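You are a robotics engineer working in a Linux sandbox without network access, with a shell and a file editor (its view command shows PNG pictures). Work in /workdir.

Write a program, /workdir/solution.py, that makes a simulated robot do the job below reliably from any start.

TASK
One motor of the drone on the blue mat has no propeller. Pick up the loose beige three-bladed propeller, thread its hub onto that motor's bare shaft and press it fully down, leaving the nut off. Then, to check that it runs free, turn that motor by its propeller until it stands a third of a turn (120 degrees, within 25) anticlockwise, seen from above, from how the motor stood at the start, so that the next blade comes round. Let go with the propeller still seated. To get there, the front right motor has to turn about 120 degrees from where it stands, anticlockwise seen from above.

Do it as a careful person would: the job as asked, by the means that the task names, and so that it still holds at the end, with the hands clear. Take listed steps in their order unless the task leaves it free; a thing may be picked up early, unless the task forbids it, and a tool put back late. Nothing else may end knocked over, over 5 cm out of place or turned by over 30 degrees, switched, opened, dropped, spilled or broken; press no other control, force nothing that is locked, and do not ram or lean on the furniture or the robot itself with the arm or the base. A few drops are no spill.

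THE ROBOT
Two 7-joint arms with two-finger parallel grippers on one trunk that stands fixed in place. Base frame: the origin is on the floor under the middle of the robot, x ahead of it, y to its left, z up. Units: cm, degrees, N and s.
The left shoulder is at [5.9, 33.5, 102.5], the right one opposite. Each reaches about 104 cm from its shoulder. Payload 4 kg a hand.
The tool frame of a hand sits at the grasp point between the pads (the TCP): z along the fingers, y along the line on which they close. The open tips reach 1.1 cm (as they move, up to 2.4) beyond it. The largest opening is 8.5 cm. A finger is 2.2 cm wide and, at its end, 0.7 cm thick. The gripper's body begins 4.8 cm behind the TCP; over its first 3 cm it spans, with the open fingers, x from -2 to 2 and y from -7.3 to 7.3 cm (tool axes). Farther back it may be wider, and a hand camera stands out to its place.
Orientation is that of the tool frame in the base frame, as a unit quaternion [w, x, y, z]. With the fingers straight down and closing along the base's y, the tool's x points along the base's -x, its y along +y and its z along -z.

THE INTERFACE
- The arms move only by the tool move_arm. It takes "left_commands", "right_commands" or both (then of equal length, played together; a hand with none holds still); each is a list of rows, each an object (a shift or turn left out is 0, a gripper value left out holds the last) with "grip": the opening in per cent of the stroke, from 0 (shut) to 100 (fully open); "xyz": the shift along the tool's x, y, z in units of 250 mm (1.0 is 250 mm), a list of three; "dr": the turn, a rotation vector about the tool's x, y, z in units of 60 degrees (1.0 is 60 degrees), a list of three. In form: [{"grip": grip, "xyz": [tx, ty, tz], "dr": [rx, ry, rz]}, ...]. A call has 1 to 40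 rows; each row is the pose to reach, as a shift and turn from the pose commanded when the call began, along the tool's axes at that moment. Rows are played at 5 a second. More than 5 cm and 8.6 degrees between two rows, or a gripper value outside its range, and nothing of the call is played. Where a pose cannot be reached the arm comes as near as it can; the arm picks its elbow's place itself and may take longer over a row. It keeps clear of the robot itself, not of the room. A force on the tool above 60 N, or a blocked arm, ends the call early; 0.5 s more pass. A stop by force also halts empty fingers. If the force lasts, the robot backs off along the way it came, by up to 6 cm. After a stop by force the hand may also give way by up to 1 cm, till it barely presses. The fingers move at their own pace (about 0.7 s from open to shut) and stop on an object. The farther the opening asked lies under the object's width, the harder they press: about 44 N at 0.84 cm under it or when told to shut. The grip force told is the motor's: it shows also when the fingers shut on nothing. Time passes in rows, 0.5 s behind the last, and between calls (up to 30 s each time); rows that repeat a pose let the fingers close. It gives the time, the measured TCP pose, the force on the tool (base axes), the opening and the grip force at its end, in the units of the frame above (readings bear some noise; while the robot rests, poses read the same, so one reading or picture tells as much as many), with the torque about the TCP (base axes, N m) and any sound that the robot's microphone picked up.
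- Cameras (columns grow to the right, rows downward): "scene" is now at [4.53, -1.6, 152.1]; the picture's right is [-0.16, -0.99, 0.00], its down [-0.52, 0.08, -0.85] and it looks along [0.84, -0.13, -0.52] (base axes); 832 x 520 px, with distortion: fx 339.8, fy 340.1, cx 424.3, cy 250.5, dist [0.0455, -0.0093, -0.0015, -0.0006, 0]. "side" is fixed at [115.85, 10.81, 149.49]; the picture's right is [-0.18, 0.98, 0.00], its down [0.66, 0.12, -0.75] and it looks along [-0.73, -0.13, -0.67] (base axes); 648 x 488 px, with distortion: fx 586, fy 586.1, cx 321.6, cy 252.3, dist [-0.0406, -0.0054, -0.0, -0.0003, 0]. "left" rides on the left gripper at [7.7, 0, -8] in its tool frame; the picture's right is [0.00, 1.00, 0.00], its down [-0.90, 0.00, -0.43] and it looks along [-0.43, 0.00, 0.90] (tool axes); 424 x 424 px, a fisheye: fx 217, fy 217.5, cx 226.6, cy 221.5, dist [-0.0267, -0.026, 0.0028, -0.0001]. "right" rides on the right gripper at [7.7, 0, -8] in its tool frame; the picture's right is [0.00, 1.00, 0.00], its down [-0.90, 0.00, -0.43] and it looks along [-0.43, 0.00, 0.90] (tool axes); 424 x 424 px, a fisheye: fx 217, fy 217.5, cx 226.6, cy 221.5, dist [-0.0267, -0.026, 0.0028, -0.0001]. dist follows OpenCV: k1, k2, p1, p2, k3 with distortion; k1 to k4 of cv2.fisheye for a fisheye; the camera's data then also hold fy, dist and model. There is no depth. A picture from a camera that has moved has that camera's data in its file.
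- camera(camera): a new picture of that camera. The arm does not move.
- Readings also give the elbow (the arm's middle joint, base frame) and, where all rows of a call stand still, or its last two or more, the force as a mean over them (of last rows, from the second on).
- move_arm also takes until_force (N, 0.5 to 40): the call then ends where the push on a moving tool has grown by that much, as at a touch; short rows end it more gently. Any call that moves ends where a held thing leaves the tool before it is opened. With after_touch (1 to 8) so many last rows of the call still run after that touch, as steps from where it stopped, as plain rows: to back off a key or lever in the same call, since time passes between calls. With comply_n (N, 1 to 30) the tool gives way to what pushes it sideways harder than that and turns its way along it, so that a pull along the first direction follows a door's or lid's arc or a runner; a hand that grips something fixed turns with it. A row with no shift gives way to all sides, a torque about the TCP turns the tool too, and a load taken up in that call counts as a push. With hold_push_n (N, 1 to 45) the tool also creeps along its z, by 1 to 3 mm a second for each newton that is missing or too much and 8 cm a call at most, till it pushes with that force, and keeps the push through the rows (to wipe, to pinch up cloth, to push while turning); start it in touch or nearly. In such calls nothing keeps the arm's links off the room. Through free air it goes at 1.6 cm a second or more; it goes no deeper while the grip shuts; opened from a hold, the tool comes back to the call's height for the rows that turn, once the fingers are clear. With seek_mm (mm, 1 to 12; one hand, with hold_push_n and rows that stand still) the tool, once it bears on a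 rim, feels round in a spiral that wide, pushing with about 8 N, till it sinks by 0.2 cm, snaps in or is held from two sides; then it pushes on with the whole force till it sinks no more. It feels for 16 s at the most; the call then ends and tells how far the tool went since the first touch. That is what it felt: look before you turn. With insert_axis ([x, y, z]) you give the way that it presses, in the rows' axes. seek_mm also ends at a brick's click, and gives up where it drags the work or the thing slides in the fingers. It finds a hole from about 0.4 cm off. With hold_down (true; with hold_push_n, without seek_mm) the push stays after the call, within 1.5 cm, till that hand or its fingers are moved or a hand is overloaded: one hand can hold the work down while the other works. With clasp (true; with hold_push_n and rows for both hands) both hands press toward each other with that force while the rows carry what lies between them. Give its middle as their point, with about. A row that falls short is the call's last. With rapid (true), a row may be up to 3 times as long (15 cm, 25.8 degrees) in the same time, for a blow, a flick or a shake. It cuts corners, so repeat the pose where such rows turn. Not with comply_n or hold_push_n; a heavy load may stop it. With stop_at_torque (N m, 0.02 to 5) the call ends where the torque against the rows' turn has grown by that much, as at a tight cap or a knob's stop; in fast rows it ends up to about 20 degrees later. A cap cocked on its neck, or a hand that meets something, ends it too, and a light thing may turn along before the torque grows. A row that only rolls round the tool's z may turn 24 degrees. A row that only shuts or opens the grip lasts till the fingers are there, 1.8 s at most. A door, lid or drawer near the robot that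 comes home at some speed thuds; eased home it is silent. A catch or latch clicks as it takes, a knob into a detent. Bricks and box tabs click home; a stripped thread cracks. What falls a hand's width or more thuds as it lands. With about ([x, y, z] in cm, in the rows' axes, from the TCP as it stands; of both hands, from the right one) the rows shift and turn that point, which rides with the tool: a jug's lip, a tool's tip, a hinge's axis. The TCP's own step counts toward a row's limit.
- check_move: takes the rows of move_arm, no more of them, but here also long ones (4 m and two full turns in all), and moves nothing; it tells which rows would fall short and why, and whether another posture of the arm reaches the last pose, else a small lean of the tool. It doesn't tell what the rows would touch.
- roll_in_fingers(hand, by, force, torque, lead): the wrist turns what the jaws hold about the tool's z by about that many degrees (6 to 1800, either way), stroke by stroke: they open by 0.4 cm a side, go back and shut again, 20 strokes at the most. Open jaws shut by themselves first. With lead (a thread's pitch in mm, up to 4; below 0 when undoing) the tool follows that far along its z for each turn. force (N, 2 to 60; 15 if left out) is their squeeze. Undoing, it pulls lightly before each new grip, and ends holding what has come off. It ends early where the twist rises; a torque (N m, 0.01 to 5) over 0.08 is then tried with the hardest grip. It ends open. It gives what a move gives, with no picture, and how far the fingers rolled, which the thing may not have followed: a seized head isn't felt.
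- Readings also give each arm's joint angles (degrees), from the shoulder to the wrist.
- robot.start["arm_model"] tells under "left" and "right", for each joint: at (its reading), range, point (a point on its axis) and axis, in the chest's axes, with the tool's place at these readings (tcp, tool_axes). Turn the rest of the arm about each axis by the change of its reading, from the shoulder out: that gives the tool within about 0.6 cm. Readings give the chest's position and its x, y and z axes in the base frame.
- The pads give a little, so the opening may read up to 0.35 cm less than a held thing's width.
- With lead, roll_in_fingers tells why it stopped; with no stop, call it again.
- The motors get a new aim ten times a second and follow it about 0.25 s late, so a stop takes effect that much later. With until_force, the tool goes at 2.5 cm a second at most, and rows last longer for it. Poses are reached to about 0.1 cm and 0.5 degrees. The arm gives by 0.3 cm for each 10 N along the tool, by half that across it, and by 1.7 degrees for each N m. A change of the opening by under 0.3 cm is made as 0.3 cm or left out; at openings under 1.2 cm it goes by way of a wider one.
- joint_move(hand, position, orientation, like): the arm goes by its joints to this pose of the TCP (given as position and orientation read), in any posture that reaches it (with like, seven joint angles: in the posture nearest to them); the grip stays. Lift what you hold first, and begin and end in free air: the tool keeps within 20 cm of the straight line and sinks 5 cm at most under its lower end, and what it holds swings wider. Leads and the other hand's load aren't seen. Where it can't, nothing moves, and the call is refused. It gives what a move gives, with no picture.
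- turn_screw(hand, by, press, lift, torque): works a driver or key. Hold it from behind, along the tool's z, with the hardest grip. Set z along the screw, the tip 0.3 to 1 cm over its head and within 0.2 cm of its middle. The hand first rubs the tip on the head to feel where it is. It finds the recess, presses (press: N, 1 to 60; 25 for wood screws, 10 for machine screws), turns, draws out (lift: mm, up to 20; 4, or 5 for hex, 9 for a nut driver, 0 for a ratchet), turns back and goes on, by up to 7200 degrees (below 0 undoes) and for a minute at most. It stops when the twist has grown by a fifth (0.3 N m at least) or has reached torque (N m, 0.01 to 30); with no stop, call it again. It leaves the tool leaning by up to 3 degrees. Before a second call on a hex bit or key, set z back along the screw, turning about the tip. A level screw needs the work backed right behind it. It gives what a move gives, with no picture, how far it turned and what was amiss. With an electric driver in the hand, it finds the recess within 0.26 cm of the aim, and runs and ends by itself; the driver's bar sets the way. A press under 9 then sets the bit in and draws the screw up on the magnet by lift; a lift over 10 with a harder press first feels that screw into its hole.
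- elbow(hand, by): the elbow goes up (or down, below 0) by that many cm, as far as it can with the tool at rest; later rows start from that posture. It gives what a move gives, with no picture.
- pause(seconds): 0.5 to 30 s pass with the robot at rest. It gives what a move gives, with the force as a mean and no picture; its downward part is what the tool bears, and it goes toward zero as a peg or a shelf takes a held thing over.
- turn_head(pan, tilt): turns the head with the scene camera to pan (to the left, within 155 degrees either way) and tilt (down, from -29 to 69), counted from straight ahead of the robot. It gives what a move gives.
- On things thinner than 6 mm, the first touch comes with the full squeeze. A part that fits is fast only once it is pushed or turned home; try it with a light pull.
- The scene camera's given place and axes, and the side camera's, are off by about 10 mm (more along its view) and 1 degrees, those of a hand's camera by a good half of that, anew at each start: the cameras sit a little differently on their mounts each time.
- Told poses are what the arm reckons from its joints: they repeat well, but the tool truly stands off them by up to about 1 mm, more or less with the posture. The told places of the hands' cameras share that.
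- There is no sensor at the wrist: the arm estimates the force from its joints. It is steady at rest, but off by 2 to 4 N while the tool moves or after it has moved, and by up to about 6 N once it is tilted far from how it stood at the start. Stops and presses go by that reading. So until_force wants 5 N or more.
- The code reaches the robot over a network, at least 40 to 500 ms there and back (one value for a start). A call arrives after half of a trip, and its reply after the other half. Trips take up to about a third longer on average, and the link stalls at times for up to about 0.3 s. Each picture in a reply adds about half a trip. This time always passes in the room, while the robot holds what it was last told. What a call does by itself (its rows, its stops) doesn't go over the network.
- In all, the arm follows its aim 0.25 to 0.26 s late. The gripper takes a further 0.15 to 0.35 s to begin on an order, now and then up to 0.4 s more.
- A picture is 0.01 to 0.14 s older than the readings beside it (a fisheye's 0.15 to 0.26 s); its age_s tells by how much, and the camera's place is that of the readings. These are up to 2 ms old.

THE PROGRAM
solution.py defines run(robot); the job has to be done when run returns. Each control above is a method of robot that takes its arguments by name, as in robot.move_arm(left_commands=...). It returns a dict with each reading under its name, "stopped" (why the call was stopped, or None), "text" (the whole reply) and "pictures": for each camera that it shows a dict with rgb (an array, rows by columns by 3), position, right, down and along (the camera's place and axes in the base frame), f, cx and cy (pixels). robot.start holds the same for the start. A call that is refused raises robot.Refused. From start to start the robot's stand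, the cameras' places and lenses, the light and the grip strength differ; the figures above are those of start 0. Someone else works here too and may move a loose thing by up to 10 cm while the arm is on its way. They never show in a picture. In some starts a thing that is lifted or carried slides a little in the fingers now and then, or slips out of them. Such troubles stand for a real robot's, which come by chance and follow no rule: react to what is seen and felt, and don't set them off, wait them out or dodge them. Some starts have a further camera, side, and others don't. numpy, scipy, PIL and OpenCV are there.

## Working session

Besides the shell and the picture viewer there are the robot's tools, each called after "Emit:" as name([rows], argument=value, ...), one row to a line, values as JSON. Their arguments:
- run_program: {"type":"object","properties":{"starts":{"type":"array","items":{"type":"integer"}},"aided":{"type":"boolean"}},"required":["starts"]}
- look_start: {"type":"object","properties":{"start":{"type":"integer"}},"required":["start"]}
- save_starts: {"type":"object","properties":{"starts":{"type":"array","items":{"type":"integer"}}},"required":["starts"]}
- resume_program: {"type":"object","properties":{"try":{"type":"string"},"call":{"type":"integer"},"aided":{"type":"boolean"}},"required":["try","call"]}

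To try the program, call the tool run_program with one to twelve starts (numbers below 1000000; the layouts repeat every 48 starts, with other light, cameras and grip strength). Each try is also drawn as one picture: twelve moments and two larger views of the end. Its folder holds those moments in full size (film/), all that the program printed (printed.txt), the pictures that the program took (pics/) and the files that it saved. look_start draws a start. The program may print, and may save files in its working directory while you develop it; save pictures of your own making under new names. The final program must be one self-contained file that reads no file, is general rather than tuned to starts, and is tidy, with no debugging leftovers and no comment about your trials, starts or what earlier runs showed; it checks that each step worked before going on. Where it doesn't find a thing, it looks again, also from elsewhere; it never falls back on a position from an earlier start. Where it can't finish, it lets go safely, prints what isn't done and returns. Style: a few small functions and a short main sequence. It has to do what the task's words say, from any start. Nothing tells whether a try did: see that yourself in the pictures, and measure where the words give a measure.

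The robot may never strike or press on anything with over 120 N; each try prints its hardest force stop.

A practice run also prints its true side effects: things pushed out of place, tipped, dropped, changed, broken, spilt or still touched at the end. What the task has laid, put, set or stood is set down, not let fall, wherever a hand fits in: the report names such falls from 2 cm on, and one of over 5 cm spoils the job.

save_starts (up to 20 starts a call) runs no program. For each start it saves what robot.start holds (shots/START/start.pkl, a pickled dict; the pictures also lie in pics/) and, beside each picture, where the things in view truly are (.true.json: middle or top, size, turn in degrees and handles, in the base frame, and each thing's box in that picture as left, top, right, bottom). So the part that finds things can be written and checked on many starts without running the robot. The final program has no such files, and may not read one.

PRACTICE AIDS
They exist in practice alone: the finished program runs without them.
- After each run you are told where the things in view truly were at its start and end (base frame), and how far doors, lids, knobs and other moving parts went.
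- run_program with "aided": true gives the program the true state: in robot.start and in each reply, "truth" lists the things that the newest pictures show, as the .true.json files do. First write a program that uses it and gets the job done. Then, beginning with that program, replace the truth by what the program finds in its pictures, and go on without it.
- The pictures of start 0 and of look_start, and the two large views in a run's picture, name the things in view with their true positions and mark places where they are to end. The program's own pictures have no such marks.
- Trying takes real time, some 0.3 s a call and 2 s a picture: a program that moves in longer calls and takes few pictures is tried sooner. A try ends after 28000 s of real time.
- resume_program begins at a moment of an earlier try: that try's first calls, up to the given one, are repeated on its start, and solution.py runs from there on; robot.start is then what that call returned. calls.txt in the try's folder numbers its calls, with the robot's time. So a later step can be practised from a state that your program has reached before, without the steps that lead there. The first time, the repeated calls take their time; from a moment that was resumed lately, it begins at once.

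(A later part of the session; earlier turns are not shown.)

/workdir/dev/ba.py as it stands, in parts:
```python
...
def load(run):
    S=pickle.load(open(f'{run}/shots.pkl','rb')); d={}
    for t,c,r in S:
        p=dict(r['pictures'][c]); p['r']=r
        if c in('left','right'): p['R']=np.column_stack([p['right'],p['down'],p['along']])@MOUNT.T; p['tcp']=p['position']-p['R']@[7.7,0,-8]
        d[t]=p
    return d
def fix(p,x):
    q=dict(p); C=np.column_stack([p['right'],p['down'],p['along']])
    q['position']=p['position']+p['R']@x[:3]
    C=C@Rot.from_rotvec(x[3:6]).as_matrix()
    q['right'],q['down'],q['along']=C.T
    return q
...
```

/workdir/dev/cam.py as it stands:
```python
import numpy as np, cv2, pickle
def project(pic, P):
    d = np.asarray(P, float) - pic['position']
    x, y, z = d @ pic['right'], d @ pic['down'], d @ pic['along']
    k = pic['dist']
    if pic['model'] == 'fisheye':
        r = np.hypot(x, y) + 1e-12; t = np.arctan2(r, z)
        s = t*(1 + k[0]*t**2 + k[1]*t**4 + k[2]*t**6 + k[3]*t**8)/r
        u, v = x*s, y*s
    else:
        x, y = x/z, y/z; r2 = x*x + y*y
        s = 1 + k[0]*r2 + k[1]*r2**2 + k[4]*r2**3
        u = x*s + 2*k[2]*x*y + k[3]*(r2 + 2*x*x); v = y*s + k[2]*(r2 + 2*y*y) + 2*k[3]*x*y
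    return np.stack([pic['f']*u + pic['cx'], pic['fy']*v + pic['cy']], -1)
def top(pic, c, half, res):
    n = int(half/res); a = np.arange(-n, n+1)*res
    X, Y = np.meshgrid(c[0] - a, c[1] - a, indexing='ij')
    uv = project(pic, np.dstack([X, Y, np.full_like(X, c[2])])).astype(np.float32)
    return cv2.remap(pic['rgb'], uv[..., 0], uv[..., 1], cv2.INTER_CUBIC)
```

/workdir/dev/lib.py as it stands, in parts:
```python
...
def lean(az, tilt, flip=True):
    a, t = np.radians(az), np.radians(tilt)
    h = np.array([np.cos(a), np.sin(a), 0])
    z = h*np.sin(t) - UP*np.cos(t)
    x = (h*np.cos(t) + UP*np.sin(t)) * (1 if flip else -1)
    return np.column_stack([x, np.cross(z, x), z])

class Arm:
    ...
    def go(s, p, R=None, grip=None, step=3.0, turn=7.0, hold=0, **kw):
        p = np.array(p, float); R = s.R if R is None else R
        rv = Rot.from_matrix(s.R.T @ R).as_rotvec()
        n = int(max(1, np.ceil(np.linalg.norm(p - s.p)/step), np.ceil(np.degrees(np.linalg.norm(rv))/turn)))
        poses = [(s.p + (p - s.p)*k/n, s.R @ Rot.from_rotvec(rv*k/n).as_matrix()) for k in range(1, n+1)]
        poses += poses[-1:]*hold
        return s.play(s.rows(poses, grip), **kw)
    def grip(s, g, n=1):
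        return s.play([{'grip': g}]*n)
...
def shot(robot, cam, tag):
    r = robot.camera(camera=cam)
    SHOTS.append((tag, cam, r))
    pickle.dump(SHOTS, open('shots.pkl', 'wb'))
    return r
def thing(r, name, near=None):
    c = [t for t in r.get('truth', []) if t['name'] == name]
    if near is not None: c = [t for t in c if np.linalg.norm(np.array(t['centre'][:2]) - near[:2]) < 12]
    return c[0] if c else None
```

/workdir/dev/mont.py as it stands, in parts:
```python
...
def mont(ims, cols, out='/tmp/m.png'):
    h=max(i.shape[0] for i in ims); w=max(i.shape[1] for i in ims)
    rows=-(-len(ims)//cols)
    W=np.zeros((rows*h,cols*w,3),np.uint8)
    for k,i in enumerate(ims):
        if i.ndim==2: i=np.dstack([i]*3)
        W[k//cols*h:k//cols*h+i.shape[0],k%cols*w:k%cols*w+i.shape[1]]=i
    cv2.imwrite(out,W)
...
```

View /tmp/m.png

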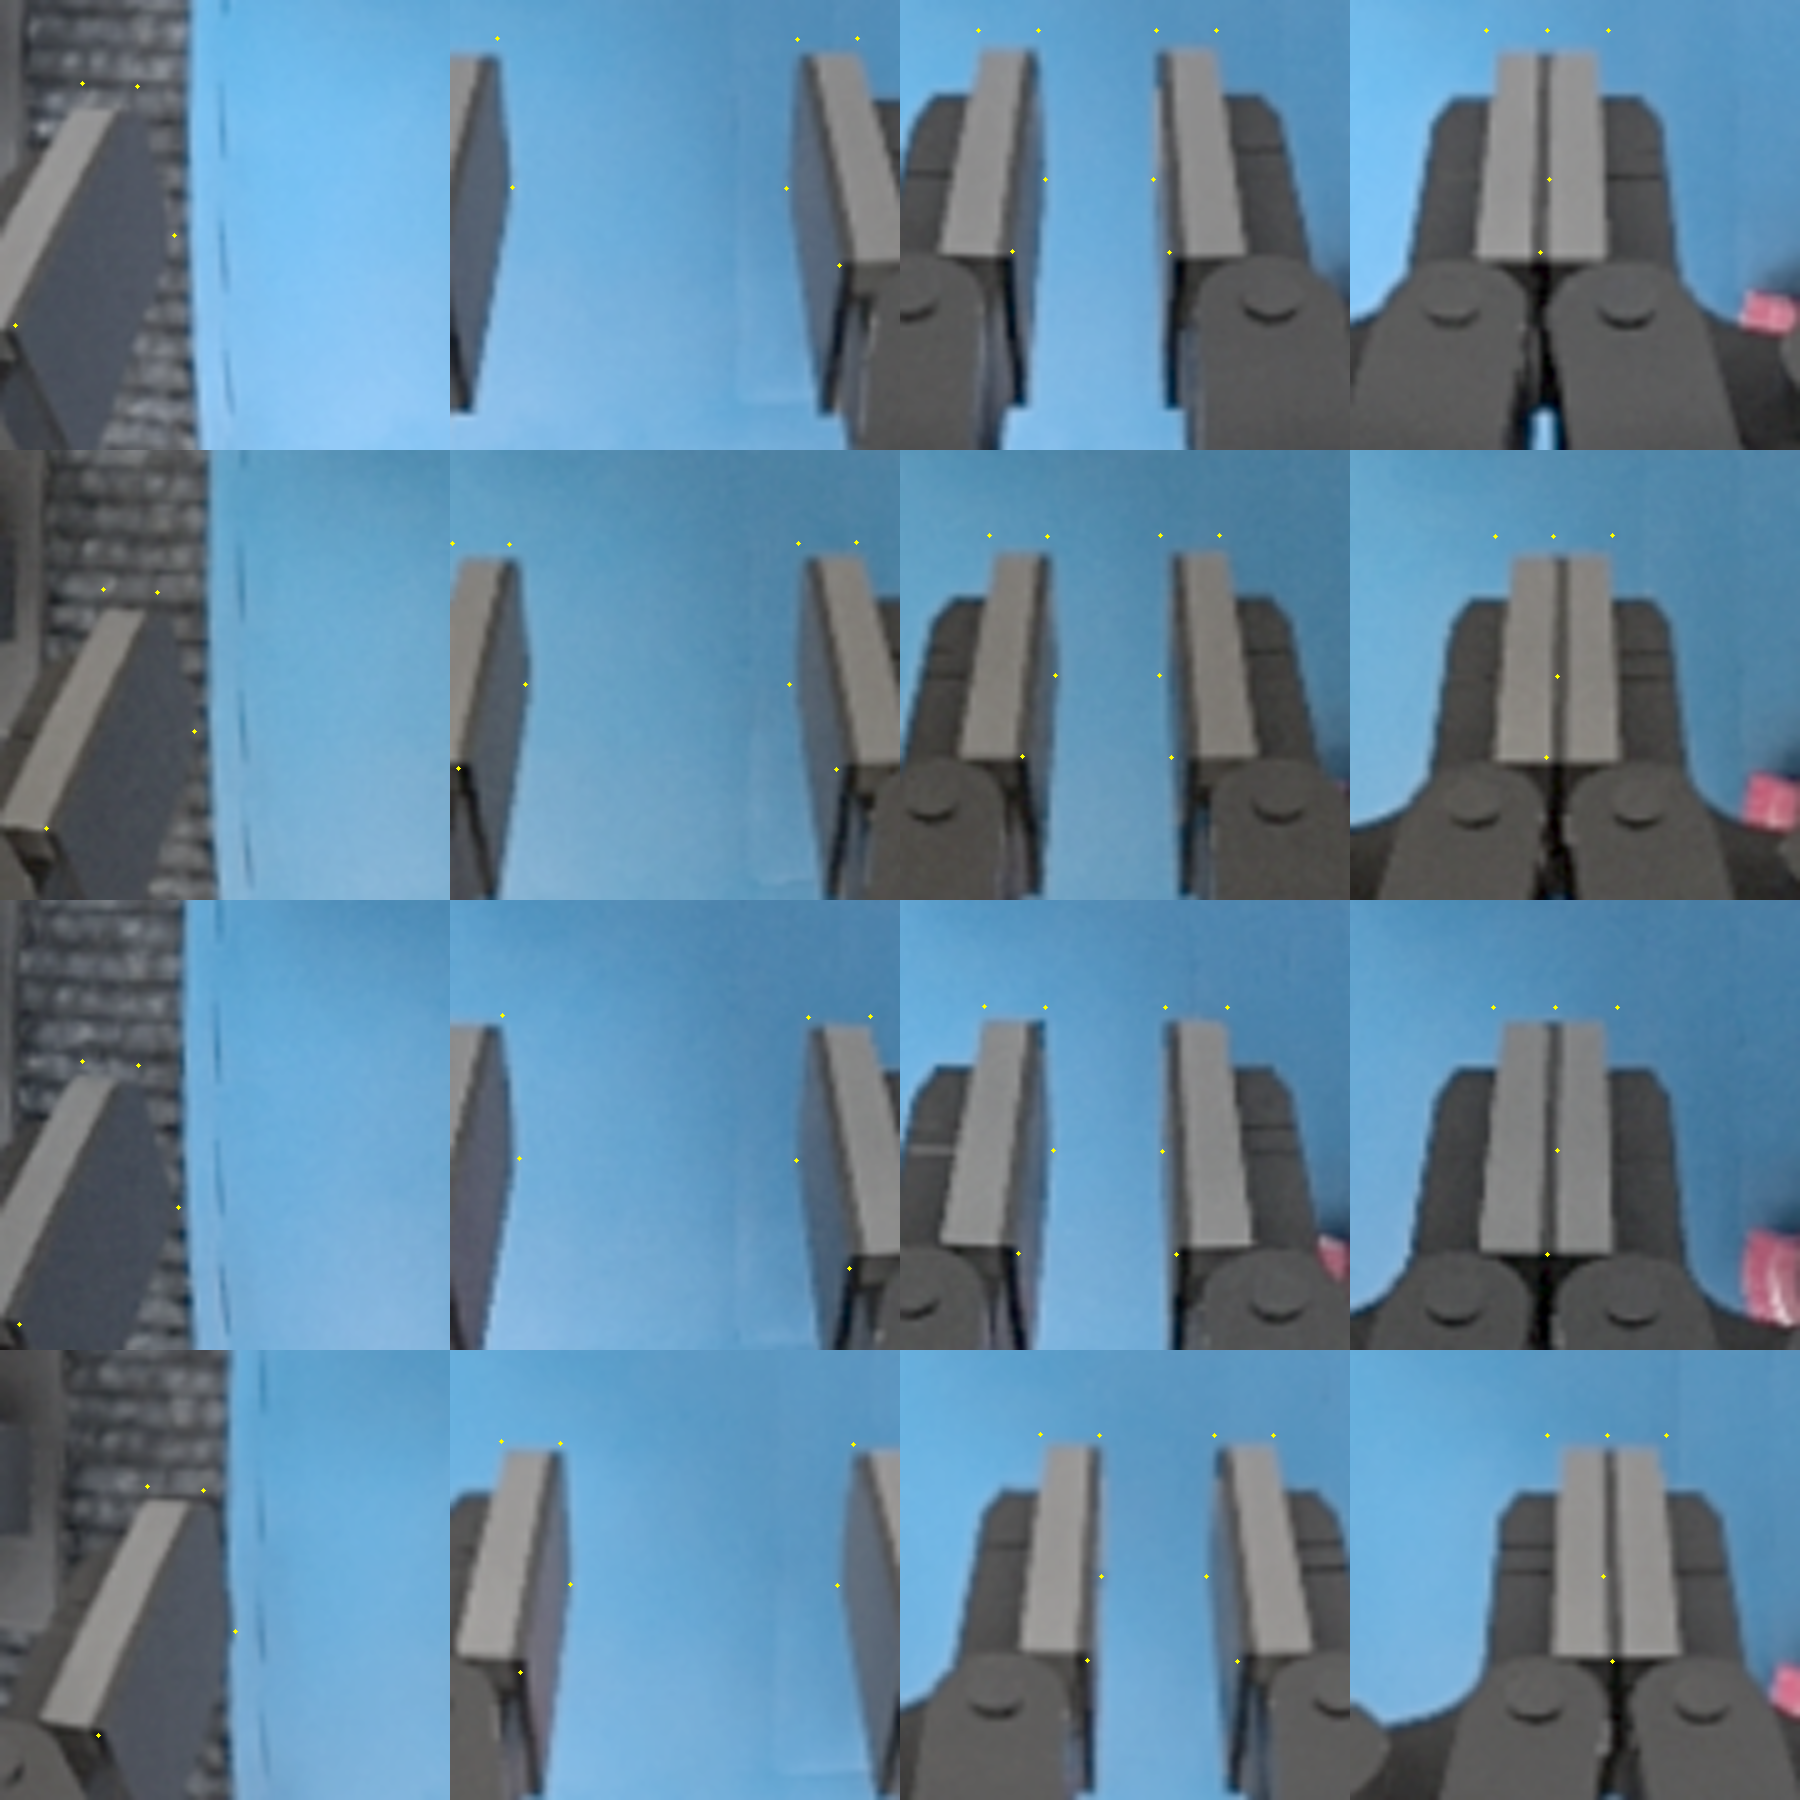

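```bash
cd /workdir; cat > /tmp/a.py <<'E'
import sys; sys.path.insert(0,'dev')
from ba import *
np.set_printoptions(precision=3,suppress=True)
X=pickle.load(open('dev/X005.pkl','rb'))
ims=[]
for s in range(5):
    d=load(f'runs/005_start{s}'); d={k:fix(p,X[s]) for k,p in d.items()}
    M=np.array([t for t in d['m0']['r']['truth'] if t['name']=='front right motor'][0]['centre'])
    def sweep(c,keys,zs,r0,r1):
        sc=[]
        for z in zs:
            v=[]
            for k in keys:
                g=top(d[k],[c[0],c[1],z],r1,.04).astype(float).mean(2); n=g.shape[0]//2
                rr=np.hypot(*np.mgrid[-n:n+1,-n:n+1])*.04; g=g[(rr>=r0)&(rr<=r1)]; g=g-g.mean(); v.append(g/np.linalg.norm(g))
            sc.append((np.mean(v,0)**2).sum())
        return zs[np.argmax(sc)],max(sc)
    zm=sweep(M,['m0','m1','m2','m3','c3','c4','c5'],np.arange(82.5,85,.02),.5,1.3)
    P=M+[-14.3,12.7,-2.7]
    zp=sweep(P,['p0','p1','p2','p3','c3','c0'],np.arange(79.5,82,.02),0,1.0)
    zt=sweep(P+[-3,-8,0],['p0','p2','c3','c0'],np.arange(79,82,.02),0,3.0)
    print(s,M,zm,zp,zt)
    if s<3 or 1:
      for k in ('m0','m2','m3'):
        im=top(d[k],[M[0],M[1],zm[0]],2,.015); cv2.drawMarker(im,(133,133),(255,255,0),0,8); ims.append(im[...,::-1])
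      for k in ('p0','p1','p2'):
        im=top(d[k],[P[0],P[1],zp[0]],2,.015); cv2.drawMarker(im,(133,133),(255,255,0),0,8); ims.append(im[...,::-1])
mont(ims,6)
E
python3 /tmp/a.py
```

```text
0 [80.3 -8.  83.1] (np.float64(83.61999999999978), np.float64(0.581319403943167)) (np.float64(80.25999999999985), np.float64(0.8604131379621196)) (np.float64(80.37999999999973), np.float64(0.8425063857687531))
1 [80.3 -3.  83.1] (np.float64(83.59999999999978), np.float64(0.5223784818694135)) (np.float64(80.15999999999987), np.float64(0.8434988427964372)) (np.float64(80.23999999999975), np.float64(0.867636364564837))
2 [75.3 -3.  83.1] (np.float64(83.57999999999979), np.float64(0.5915017833409011)) (np.float64(80.29999999999984), np.float64(0.9045072037590811)) (np.float64(80.31999999999974), np.float64(0.9543407177760734))
3 [ 75.3 -13.   83.1] (np.float64(83.57999999999979), np.float64(0.5224490906690543)) (np.float64(80.35999999999983), np.float64(0.8153717978868593)) (np.float64(80.37999999999973), np.float64(0.8055819863586626))
4 [75.3 -8.  83.1] (np.float64(83.5399999999998), np.float64(0.551444598781207)) (np.float64(80.15999999999987), np.float64(0.8835310095738869)) (np.float64(80.29999999999974), np.float64(0.9706877931884184))
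```

View /tmp/m.png

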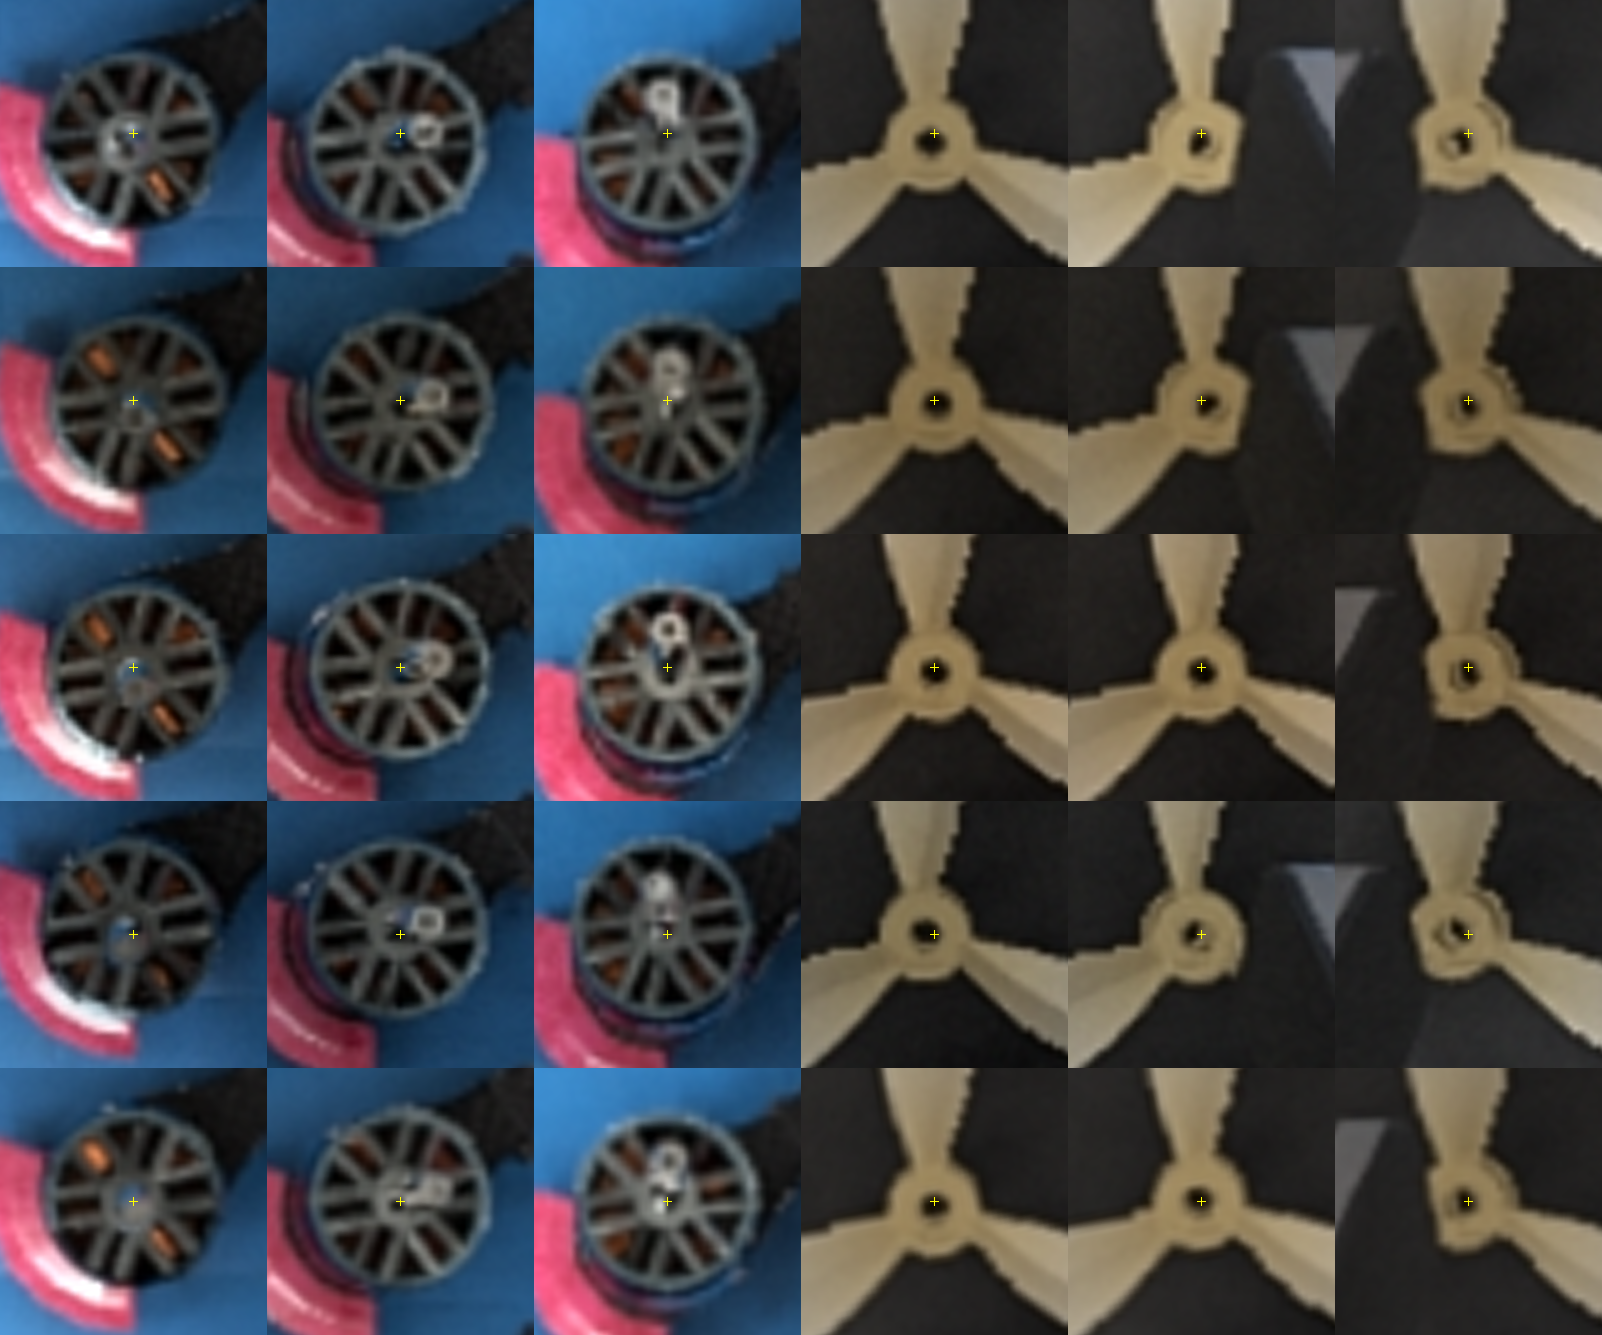

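```bash
cd /workdir; cat > /tmp/a.py <<'E'
import sys; sys.path.insert(0,'dev')
from ba import *
from scipy.ndimage import map_coordinates
np.set_printoptions(precision=2,suppress=True,linewidth=200)
X=pickle.load(open('dev/X005.pkl','rb'))
for s in (0,1,3):
    d=load(f'runs/005_start{s}'); d={k:fix(p,X[s]) for k,p in d.items()}
    M=np.array([t for t in d['m0']['r']['truth'] if t['name']=='front right motor'][0]['centre'])
    P=M+[-14.35,12.72,-2.7]; p=d['p0']
    def val(Q):
        uv=project(p,Q); return map_coordinates(p['rgb'][...,0].astype(float),[uv[...,1],uv[...,0]],order=1)
    a=np.arange(-.5,.5,.01); G=np.dstack([*np.meshgrid(a,a,indexing='ij'),np.zeros((100,100))])+P
    v=val(G); rr=np.linalg.norm(G-P,axis=2); w=np.clip(np.median(v[rr<.45])*.8-v,0,None)*(rr<.4)
    P=(G*w[...,None]).sum((0,1))/w.sum(); print('hub',P-M)
    th=(np.median(v[rr<.45])+40)/2
    rs=np.array([.75,1,1.3,1.7,2.2,3,4,5,6,6.3,6.5]); t=np.arange(-1.3,1.3,.01)
    for ang in (3,123,243):
        e=np.array([np.cos(np.radians(ang)),np.sin(np.radians(ang)),0]); n=np.cross([0,0,1],e)
        lo,hi=[],[]
        for r in rs:
            m=(val(P+r*e+t[:,None]*n)>th)&(abs(t)<r*.7)
            lo.append(t[m].min() if m.any() else np.nan); hi.append(t[m].max() if m.any() else np.nan)
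        print(ang,np.array(lo),np.array(hi))
    r=np.arange(0,1,.01); print([ (r[m].min().round(2),r[m].max().round(2)) for ang in (45,63,85,165,183,200,280,303,320) for m in [val(P+r[:,None]*[np.cos(np.radians(ang)),np.sin(np.radians(ang)),0])>th]].__repr__().replace('np.float64',''))
E
python3 /tmp/a.py
```

```text
hub [-14.42  12.76  -2.7 ]
3 [-0.29 -0.31 -0.43 -0.55 -0.67 -0.64 -0.52 -0.38 -0.23 -0.14 -0.07] [0.31 0.39 0.48 0.57 0.67 0.71 0.73 0.65 0.56 0.48 0.43]
123 [-0.29 -0.37 -0.45 -0.62 -0.71 -0.69 -0.56 -0.42 -0.21 -0.2  -0.08] [0.31 0.4  0.49 0.59 0.68 0.75 0.74 0.68 0.56 0.52 0.35]
243 [-0.25 -0.32 -0.42 -0.55 -0.63 -0.64 -0.55 -0.35 -0.25 -0.19 -0.08] [0.25 0.33 0.41 0.51 0.6  0.65 0.67 0.61 0.51 0.47 0.33]
[((0.21), (0.65)), ((0.22), (0.67)), ((0.23), (0.66)), ((0.19), (0.71)), ((0.21), (0.7)), ((0.21), (0.71)), ((0.23), (0.65)), ((0.21), (0.65)), ((0.2), (0.67))]
hub [-14.33  12.65  -2.7 ]
3 [-0.25 -0.35 -0.4  -0.53 -0.65 -0.63 -0.54 -0.37 -0.19 -0.12 -0.07] [0.33 0.41 0.5  0.6  0.68 0.75 0.71 0.66 0.57 0.5  0.43]
123 [-0.26 -0.4  -0.51 -0.64 -0.7  -0.7  -0.59 -0.4  -0.27 -0.21 -0.07] [0.31 0.4  0.49 0.59 0.69 0.75 0.75 0.69 0.56 0.51 0.32]
243 [-0.2  -0.27 -0.44 -0.55 -0.62 -0.62 -0.51 -0.38 -0.19 -0.16 -0.06] [0.26 0.32 0.41 0.51 0.61 0.66 0.67 0.61 0.52 0.47 0.3 ]
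[((0.21), (0.67)), ((0.21), (0.67)), ((0.22), (0.69)), ((0.21), (0.7)), ((0.21), (0.7)), ((0.21), (0.7)), ((0.22), (0.65)), ((0.21), (0.64)), ((0.21), (0.66))]
hub [-14.26  12.83  -2.7 ]
3 [-0.21 -0.32 -0.43 -0.56 -0.68 -0.62 -0.53 -0.38 -0.23 -0.13 -0.09] [0.33 0.41 0.51 0.6  0.69 0.76 0.73 0.68 0.56 0.53 0.46]
123 [-0.28 -0.34 -0.53 -0.61 -0.72 -0.7  -0.57 -0.37 -0.23 -0.16 -0.09] [0.33 0.39 0.48 0.59 0.7  0.76 0.74 0.68 0.56 0.52 0.43]
243 [-0.22 -0.29 -0.39 -0.51 -0.6  -0.59 -0.49 -0.35 -0.18 -0.14 -0.11] [0.25 0.32 0.4  0.5  0.59 0.64 0.67 0.61 0.5  0.47 0.35]
[((0.22), (0.66)), ((0.23), (0.66)), ((0.23), (0.68)), ((0.19), (0.72)), ((0.18), (0.7)), ((0.2), (0.72)), ((0.22), (0.65)), ((0.21), (0.65)), ((0.2), (0.65))]
```

```bash
cd /workdir; cat > dev/vis.py <<'E'
from scipy.optimize import minimize
from scipy.ndimage import map_coordinates
_a = np.radians(25.5)
MOUNT = np.array([[0, 1, 0], [-np.cos(_a), 0, -np.sin(_a)], [-np.sin(_a), 0, np.cos(_a)]]).T
def fix(p, x):
    q = dict(p); C = np.column_stack([p['right'], p['down'], p['along']])
    q['position'] = p['position'] + C @ MOUNT.T @ x[:3]
    q['right'], q['down'], q['along'] = (C @ Rot.from_rotvec(x[3:6]).as_matrix()).T
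    return q
def heading(a):
    a = np.radians(a); return np.stack([np.cos(a), np.sin(a), 0*a], -1)
def rz(a): return Rot.from_euler('z', a, degrees=True).as_matrix()
def outline():
    r = np.linspace(.9, 6.3, 28); R = [.75, 1.3, 2.2, 3, 4, 5, 6.4]
    lo = np.interp(r, R, [-.26, -.44, -.67, -.65, -.54, -.38, -.13]); hi = np.interp(r, R, [.29, .47, .67, .72, .71, .65, .46])
    P = [np.column_stack([r, lo, 0*r]), np.column_stack([r, hi, 0*r]), [[6.52, y, 0] for y in (0, .1, .2, .3)], .675*heading(np.arange(30, 91, 10.)), .22*heading(np.arange(0, 120, 15.))]
    N = [np.tile([0, -1, 0], (28, 1)), np.tile([0, 1, 0], (28, 1)), np.tile([1, 0, 0], (4, 1)), heading(np.arange(30, 91, 10.)), -heading(np.arange(0, 120, 15.))]
    P, N = np.vstack(P), np.vstack(N)
    return np.vstack([P @ rz(a).T for a in (0, 120, 240)]), np.vstack([N @ rz(a).T for a in (0, 120, 240)])
PP, PN = outline()
def pale(p): return cv2.GaussianBlur(p['rgb'][..., :2].min(2).astype(np.float32), (0, 0), .7)
def sample(p, im, P):
    uv = project(p, P); return map_coordinates(im, [uv[..., 1], uv[..., 0]], order=1)
def fit_prop(pics, pose, free, sel=slice(None), gaps=(.25, .08)):
    ims = [pale(p) for p in pics]; pose = np.array(pose, float); sc = np.array([.15, .15, .3, 3, 3, 3])[free]
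    for gap in gaps:
        def cost(d):
            x = pose.copy(); x[free] += d*sc
            R = Rot.from_euler('ZYX', x[3:], degrees=True).as_matrix()
            return -np.mean([sample(p, im, (PP - gap*PN)[sel] @ R.T + x[:3]) - sample(p, im, (PP + gap*PN)[sel] @ R.T + x[:3]) for p, im in zip(pics, ims)])
        n = len(free)
        s = minimize(cost, np.zeros(n), method='Nelder-Mead', options=dict(initial_simplex=np.vstack([np.zeros(n), np.eye(n)]), xatol=.01, fatol=.01))
        pose[free] += s.x*sc
    return pose, -s.fun
E
cat > dev/e3.py <<'E'
X0 = np.array([-0.15, 0.27, -0.325, *np.radians([-0.48, 0.56, 0.05])])
CORNER = np.array([-1.1, 0, 2.35])
np.set_printoptions(precision=2, suppress=True)
def run(robot):
    A = Arm(robot, 'right'); L = Arm(robot, 'left')
    def see(tag): 
        r = shot(robot, 'right', tag); t = thing(r, 'propeller', np.array([66, 4.5]))
        print(tag, t and (t['centre'], t['yaw'], t['tilt'], t['foot_top_z']))
        return fix(r['pictures']['right'], X0)
    L.go([52, 30, 100], lean(-60, 30, False))
    L.go([65, 13, 85.5], lean(-80, 40, False))
    A.go([48, -18, 108], lean(90, 0))
    A.go([55, -10, 104], lean(20, 20))
    pose = np.array([65.95, 4.72, 80.4, 3, 0, 0])
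    for k, (dx, h) in enumerate([(.3, .15), (.15, .15), (0, .15), (.45, .15), (0, .35), (-.3, .15)]):
        R = lean(pose[3], 35)
        A.go(pose[:3] + [0, 0, 2.5] - R @ CORNER, R, grip=40, hold=2)
        pose, s = fit_prop([see('above')], pose, [0, 1, 3]); print(pose, s)
        R = lean(pose[3], 35)
        c = pose[:3] + dx*heading(pose[3]); c[2] = 80 + h
        A.go(c + [0, 0, 1] - R @ CORNER, R, grip=24, hold=2)
        A.go(c - R @ CORNER, R, step=.3, hold=2, until_force=6)
        A.go(c - R @ CORNER, R, hold=1)
        print('dx', dx, 'h', h, 'corner err', A.p + A.R @ CORNER - c, A.F, A.r['stopped'])
        A.grip(10, 2); print('w', A.w, A.r['right_finger_force'], A.F)
        A.grip(0, 2); print('w', A.w, A.r['right_finger_force'], A.F)
        see(f'grip{k}'); shot(robot, 'left', f'gripside{k}')
        p0 = A.p.copy()
        A.go(p0 + [0, 0, 2], step=.5, hold=2); print('w', A.w, A.r['stopped'])
        see(f'lift{k}'); shot(robot, 'left', f'liftside{k}')
        A.go(p0, step=.5, hold=2, until_force=8)
        A.grip(24, 2)
E
cat dev/lib.py dev/cam.py dev/vis.py dev/e3.py > solution.py
```

```text
(no output)
```

Emit:
run_program(starts=[0], aided=true)

```text
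start 0: the program ran to its end; ended at 118 s after 88 calls; force stops 0; side effects: none; picture: runs/006_start0/film.png
truly, at the start (base frame, cm): front right motor middle [80.3, -8.0, 83.1], turned to -0.0 degrees (shut 0.0, open 360.0); propeller middle [67.3, 4.5, 80.4], turned -90.0 degrees; printed camera mount middle [74.5, 12.0, 81.2], turned -90.0 degrees; circuit board middle [75.0, 19.0, 80.6], turned -90.0 degrees; circuit board middle [75.0, 24.0, 80.6], turned -82.0 degrees
truly, at the end (base frame, cm): front right motor middle [80.3, -8.0, 83.1], turned to -0.0 degrees (shut 0.0, open 360.0); propeller middle [65.1, 4.6, 80.4], turned -129.0 degrees; brass insert middle [74.5, 12.0, 82.2], slid to 0.0 (shut 0.0, open 0.5); printed camera mount middle [74.5, 12.0, 81.2], turned -90.0 degrees; circuit board middle [75.0, 19.0, 80.6], turned -90.0 degrees; solder dispenser middle [83.6, 12.0, 82.9], turned -90.0 degrees; solder reel middle [84.5, 12.0, 84.3], turned to -0.0 degrees (shut 0.0, open 360.0); circuit board middle [75.0, 24.0, 80.6], turned -82.0 degrees; battery pack middle [76.0, 40.0, 82.4], turned -90.0 degrees; board holder middle [94.5, 12.5, 81.3], turned -90.0 degrees; battery checker middle [90.0, 24.0, 81.7], turned -86.0 degrees; racing drone middle [86.8, -17.2, 85.3], turned 116.0 degrees; rear right motor middle [93.9, -8.4, 83.1], turned to -0.0 degrees (shut 0.0, open 360.0); propeller middle [94.7, -7.6, 84.2], turned -90.0 degrees; propeller nut middle [93.9, -8.4, 84.9], turned -90.0 degrees; front battery strap middle [89.1, -17.3, 86.5], turned to -0.0 degrees (shut -12.0, open 35.0)
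truly, parts that move: front right motor turns from 0 (shut) to 360 (open) degrees: -0 at the start, -0 to -0 on the way, -0 at the end; solder reel turns from 0 (shut) to 360 (open) degrees: -0 at the start, -0 to -0 on the way, -0 at the end; front left motor turns from 0 (shut) to 360 (open) degrees: -0 at the start, -0 to -0 on the way, -0 at the end; front battery strap turns from -12 (shut) to 35 (open) degrees: -0 at the start, -0 to -0 on the way, -0 at the end; rear right motor turns from 0 (shut) to 360 (open) degrees: -0 at the start, -0 to -0 on the way, -0 at the end; rear battery strap turns from -12 (shut) to 35 (open) degrees: 0 at the start, 0 to 0 on the way, 0 at the end; brass insert slides from 0 (shut) to 5 (open) mm: 0 at the start, 0 to 0 on the way, 0 at the end
above ([67.3, 4.5, 80.4], -90.0, 2, [79.9, 80.9])
[65.87  4.75 80.4   3.01  0.    0.  ] 51.244014739990234
dx 0.3 h 0.15 corner err [-0.05  0.02  0.1 ] [-0.3 -2.5 -0.4] None
w 1.37 14.7 [-0.3 -2.6 -0.4]
w 1.37 40.5 [-0.5 -1.7 -0.4]
grip0 ([67.4, 4.5, 80.4], -91.0, 2, [79.9, 81.0])
w 1.37 None
lift0 ([67.3, 4.5, 82.4], -91.0, 2, [81.8, 82.9])
above ([67.3, 4.5, 80.4], -91.0, 2, [79.9, 80.9])
[65.87  4.8  80.4   1.42  0.    0.  ] 60.91858673095703
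dx 0.15 h 0.15 corner err [ 0.03 -0.04  0.  ] [-0.4 -2.2  0.4] None
w 1.37 21.1 [-0.4 -2.1  0.5]
w 1.37 43.7 [-0.4 -2.1  0.6]
grip1 ([67.3, 4.5, 80.4], -92.0, 2, [79.9, 80.9])
w 1.37 None
lift1 ([67.2, 4.6, 82.4], -92.0, 2, [81.8, 82.9])
above ([67.3, 4.5, 80.4], -91.0, 2, [79.9, 80.9])
[65.84  4.75 80.4   1.53  0.    0.  ] 58.007022857666016
dx 0 h 0.15 corner err [ 0.06 -0.05  0.01] [-0.6 -2.3 -1.4] None
w 1.37 17.6 [-0.6 -2.3 -1.5]
w 1.37 43.8 [-0.6 -2.3 -1.4]
grip2 ([67.0, 4.4, 80.4], -93.0, 1, [79.9, 80.9])
w 1.27 None
lift2 ([66.8, 4.2, 82.4], -102.0, 3, [81.7, 83.1])
above ([66.8, 4.2, 80.4], -102.0, 1, [79.9, 80.9])
[65.42  4.71 80.4  -9.7   0.    0.  ] 63.14654541015625
dx 0.45 h 0.15 corner err [-0.04 -0.    0.07] [ 0.1 -2.6 -0.1] None
w 0.8 1.2 [-0.6 -3.1  1.7]
w 0.0 33.6 [ 0.4 -2.9  1.1]
grip3 ([66.3, 4.1, 80.4], -107.0, 1, [80.0, 80.8])
w 0.0 None
lift3 ([66.3, 4.1, 80.4], -107.0, 1, [80.0, 80.8])
above ([65.2, 3.9, 80.4], -104.0, 0, [80.0, 80.7])
[ 65.54   4.84  80.4  -27.47   0.     0.  ] 14.392216682434082
dx 0 h 0.35 corner err [-0.    0.06 -0.04] [-0.2 -2.2  1.1] None
w 0.8 0.2 [-0.2 -1.3  0.6]
w 0.0 33.9 [ 0.7 -0.7  3.7]
grip4 ([65.4, 4.4, 80.3], -110.0, 5, [79.3, 81.4])
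w 0.0 stopped in row 3 (right hand): the held thing left the tool; the commanded pose is now the measured one
lift4 ([65.4, 4.3, 80.4], -110.0, 0, [80.0, 80.7])
above ([65.3, 4.3, 80.4], -111.0, 0, [80.0, 80.7])
[ 65.22   5.18  80.4  -27.07   0.     0.  ] 16.020902633666992
dx -0.3 h 0.15 corner err [-0.02  0.02  0.02] [ 0.8 -1.1  0.2] None
w 0.8 0.1 [ 0.9 -1.6  0.4]
w 0.0 33.8 [-1.3 -0.8  4.8]
grip5 ([65.1, 4.8, 80.3], -129.0, 3, [79.7, 81.0])
w 0.0 stopped in row 3 (right hand): the held thing left the tool; the commanded pose is now the measured one
lift5 ([65.1, 4.6, 80.4], -129.0, 0, [80.0, 80.7])
```

```bash
cd /workdir; cat > /tmp/a.py <<'E'
import sys; sys.path.insert(0,'dev')
from ba import *
d=load('runs/006_start0')
ims=[]
for k in range(4):
  for t in ('grip','lift'):
    ims.append(cv2.resize(np.uint8(255*(d[f'{t}{k}']['rgb'][230:330,170:270,::-1]/255)**.7),None,fx=4,fy=4,interpolation=cv2.INTER_CUBIC))
    p=d[f'{t}side{k}']; u,v=project(p,[66,4.7,80.6+2*(t=='lift')]).astype(int)
    ims.append(cv2.resize(np.uint8(255*(p['rgb'][v-50:v+50,u-50:u+50,::-1][::-1,::-1]/255)**.7),None,fx=4,fy=4,interpolation=cv2.INTER_CUBIC))
mont(ims,4)
E
python3 /tmp/a.py
```

```text
(no output)
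```

View /tmp/m.png

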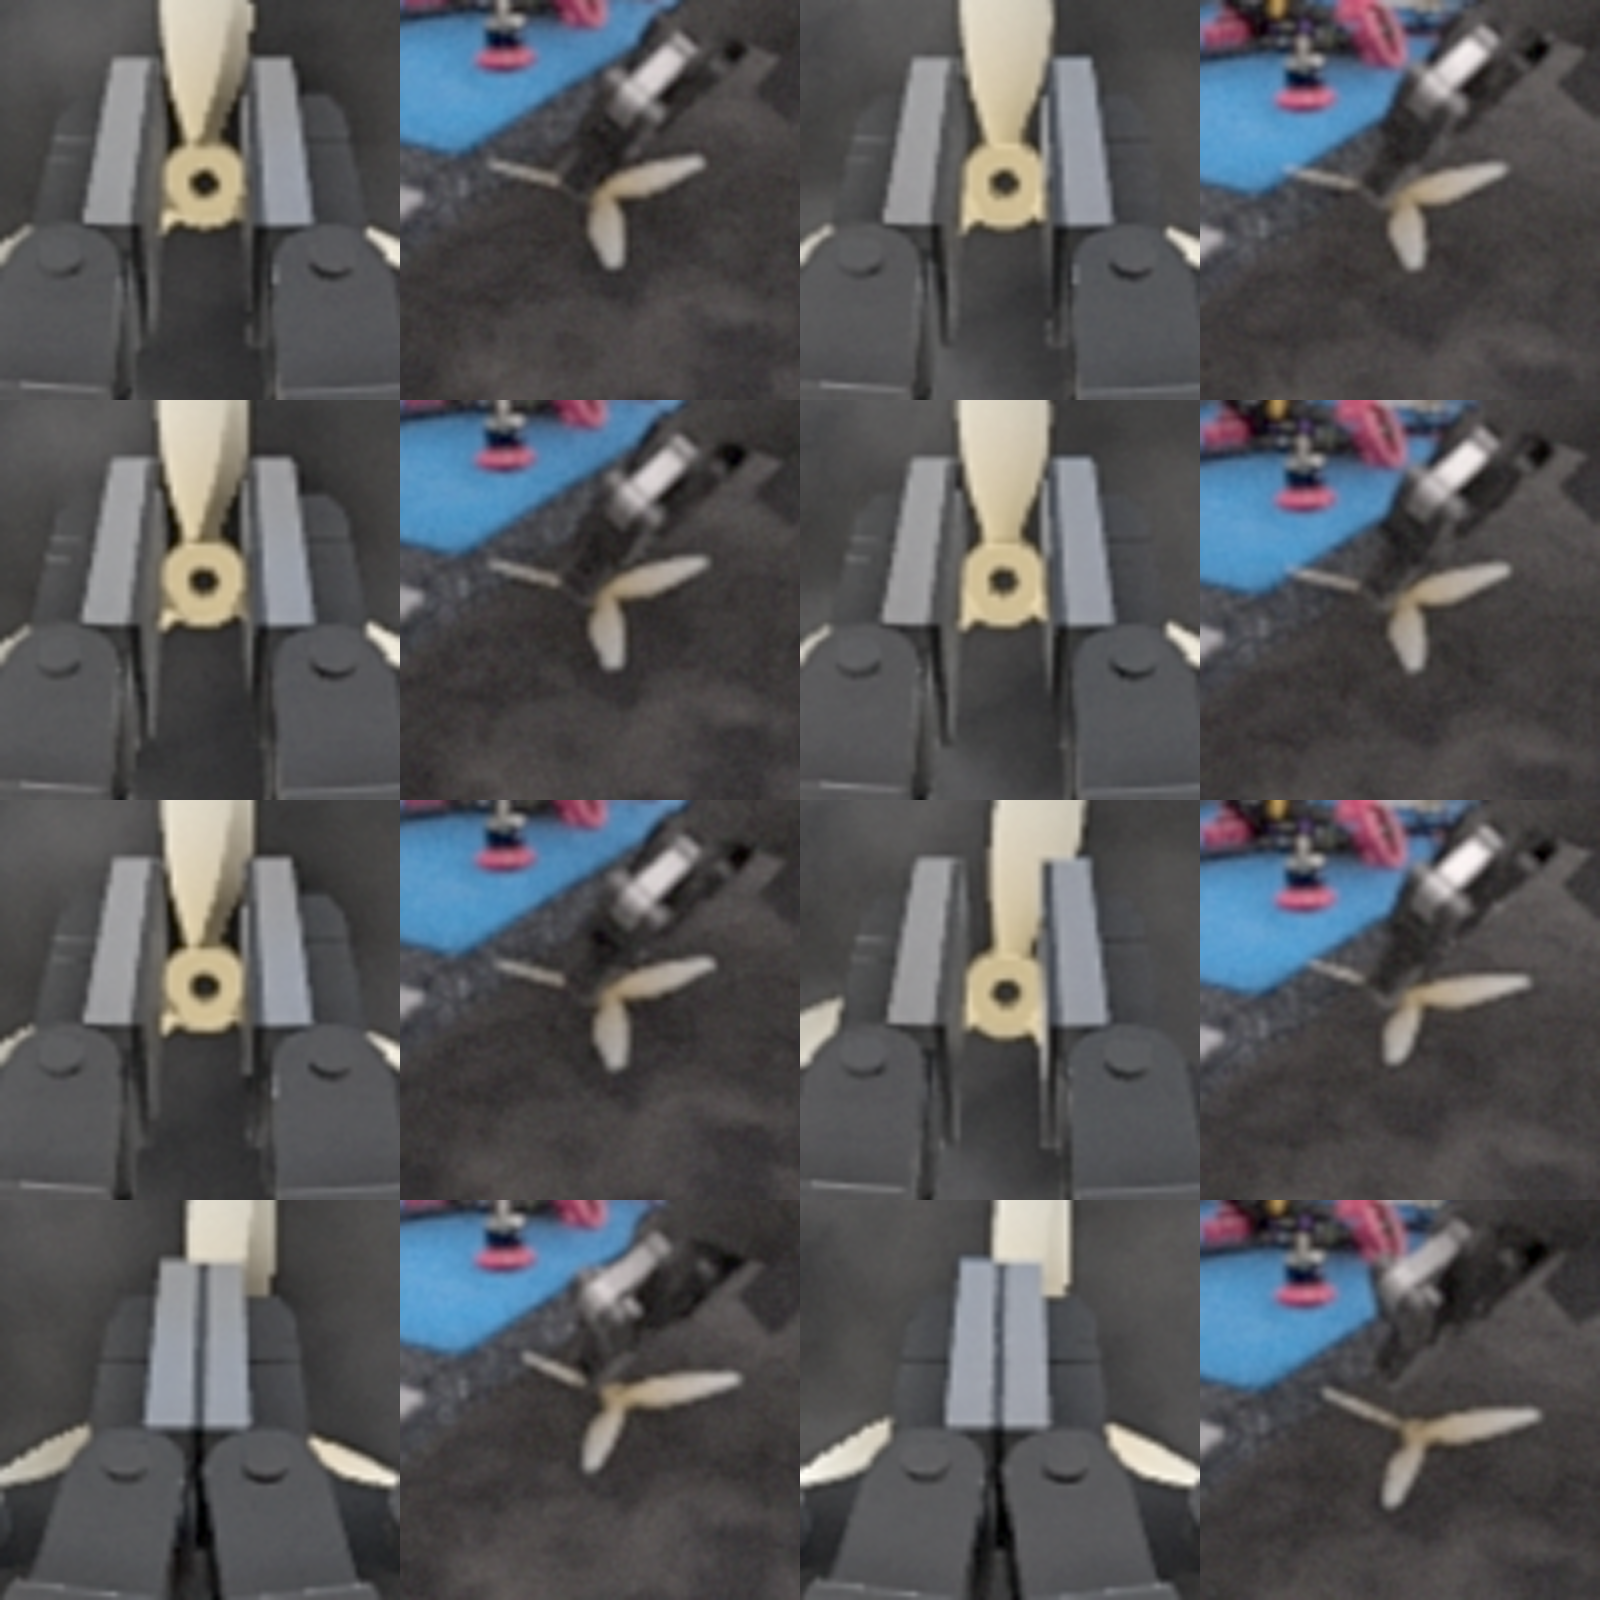

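```bash
cd /workdir; cat > dev/e4.py <<'E'
X0 = np.array([-0.15, 0.27, -0.325, *np.radians([-0.48, 0.56, 0.05])])
CORNER = np.array([-1.1, 0, 2.35])
np.set_printoptions(precision=2, suppress=True)
HELD = (abs(PP[:, 1]) < .45) | (PP[:, 0] > 2.2)
def run(robot):
    A = Arm(robot, 'right'); L = Arm(robot, 'left')
    def see(tag): 
        r = shot(robot, 'right', tag); see.t = thing(r, 'propeller', np.array([66, 4.5]))
        return fix(r['pictures']['right'], X0)
    def inhand(tag, pose, az):
        c = A.p + A.R @ CORNER
        pose, s = fit_prop([see(tag)], pose, [0, 1, 3], HELD)
        t = see.t
        print('  ', tag, 'w', A.w, 'hub-corner', (rz(-az) @ (pose[:3] - c))[:2], 'yaw', round(pose[3] - az, 1), 'sc', round(s), t and (t['yaw'], t['tilt']))
        return pose
    L.go([52, 30, 100], lean(-60, 30, False))
    L.go([65, 13, 85.5], lean(-80, 40, False))
    A.go([48, -18, 108], lean(90, 0))
    A.go([55, -10, 104], lean(20, 20))
    pose = np.array([65.95, 4.72, 80.4, 3, 0, 0])
    for k, (off, h, tilt) in enumerate([(0, .15, 35), (8, .15, 35), (16, .15, 35), (8, .3, 35), (8, .15, 25), (8, .15, 45)]):
        R = lean(pose[3], tilt)
        A.go(pose[:3] + [0, 0, 2.5] - R @ CORNER, R, grip=50, hold=2)
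        pic = see('above')
        pose, s = max((fit_prop([pic], pose + [0, 0, 0, a, 0, 0], [0, 1, 3], gaps=(.5, .25, .08)) for a in (-20, 0, 20)), key=lambda x: x[1]); print(off, h, tilt, pose, round(s))
        az = pose[3] + off; R = lean(az, tilt); e = heading(az)
        c = pose[:3].copy(); c[2] = 80 + h
        A.go(c + .5*e + [0, 0, 1] - R @ CORNER, R, grip=19, hold=2)
        A.go(c + .5*e - R @ CORNER, R, step=.3, hold=2, until_force=6)
        A.go(c - .25*e - R @ CORNER, R, step=.08, hold=1)
        pose = inhand(f'drag{k}', pose - [.3, 0, 0, 0, 0, 0], az)
        A.grip(0, 3)
        pose = inhand(f'grip{k}', pose, az); shot(robot, 'left', f'gripside{k}')
        p0 = A.p.copy()
        A.go(p0 + [0, 0, 2], step=.5, hold=2)
        pose = inhand(f'lift{k}', pose + [0, 0, 2, 0, 0, 0], az)
        A.go(p0 + [.4, 0, 0], step=.5, hold=2, until_force=8)
        A.grip(24, 2); pose += [.4, 0, -2, 0, 0, 0]
        A.go(A.p + [.3, 0, 2])
E
cat dev/lib.py dev/cam.py dev/vis.py dev/e4.py > solution.py
```

```text
(no output)
```

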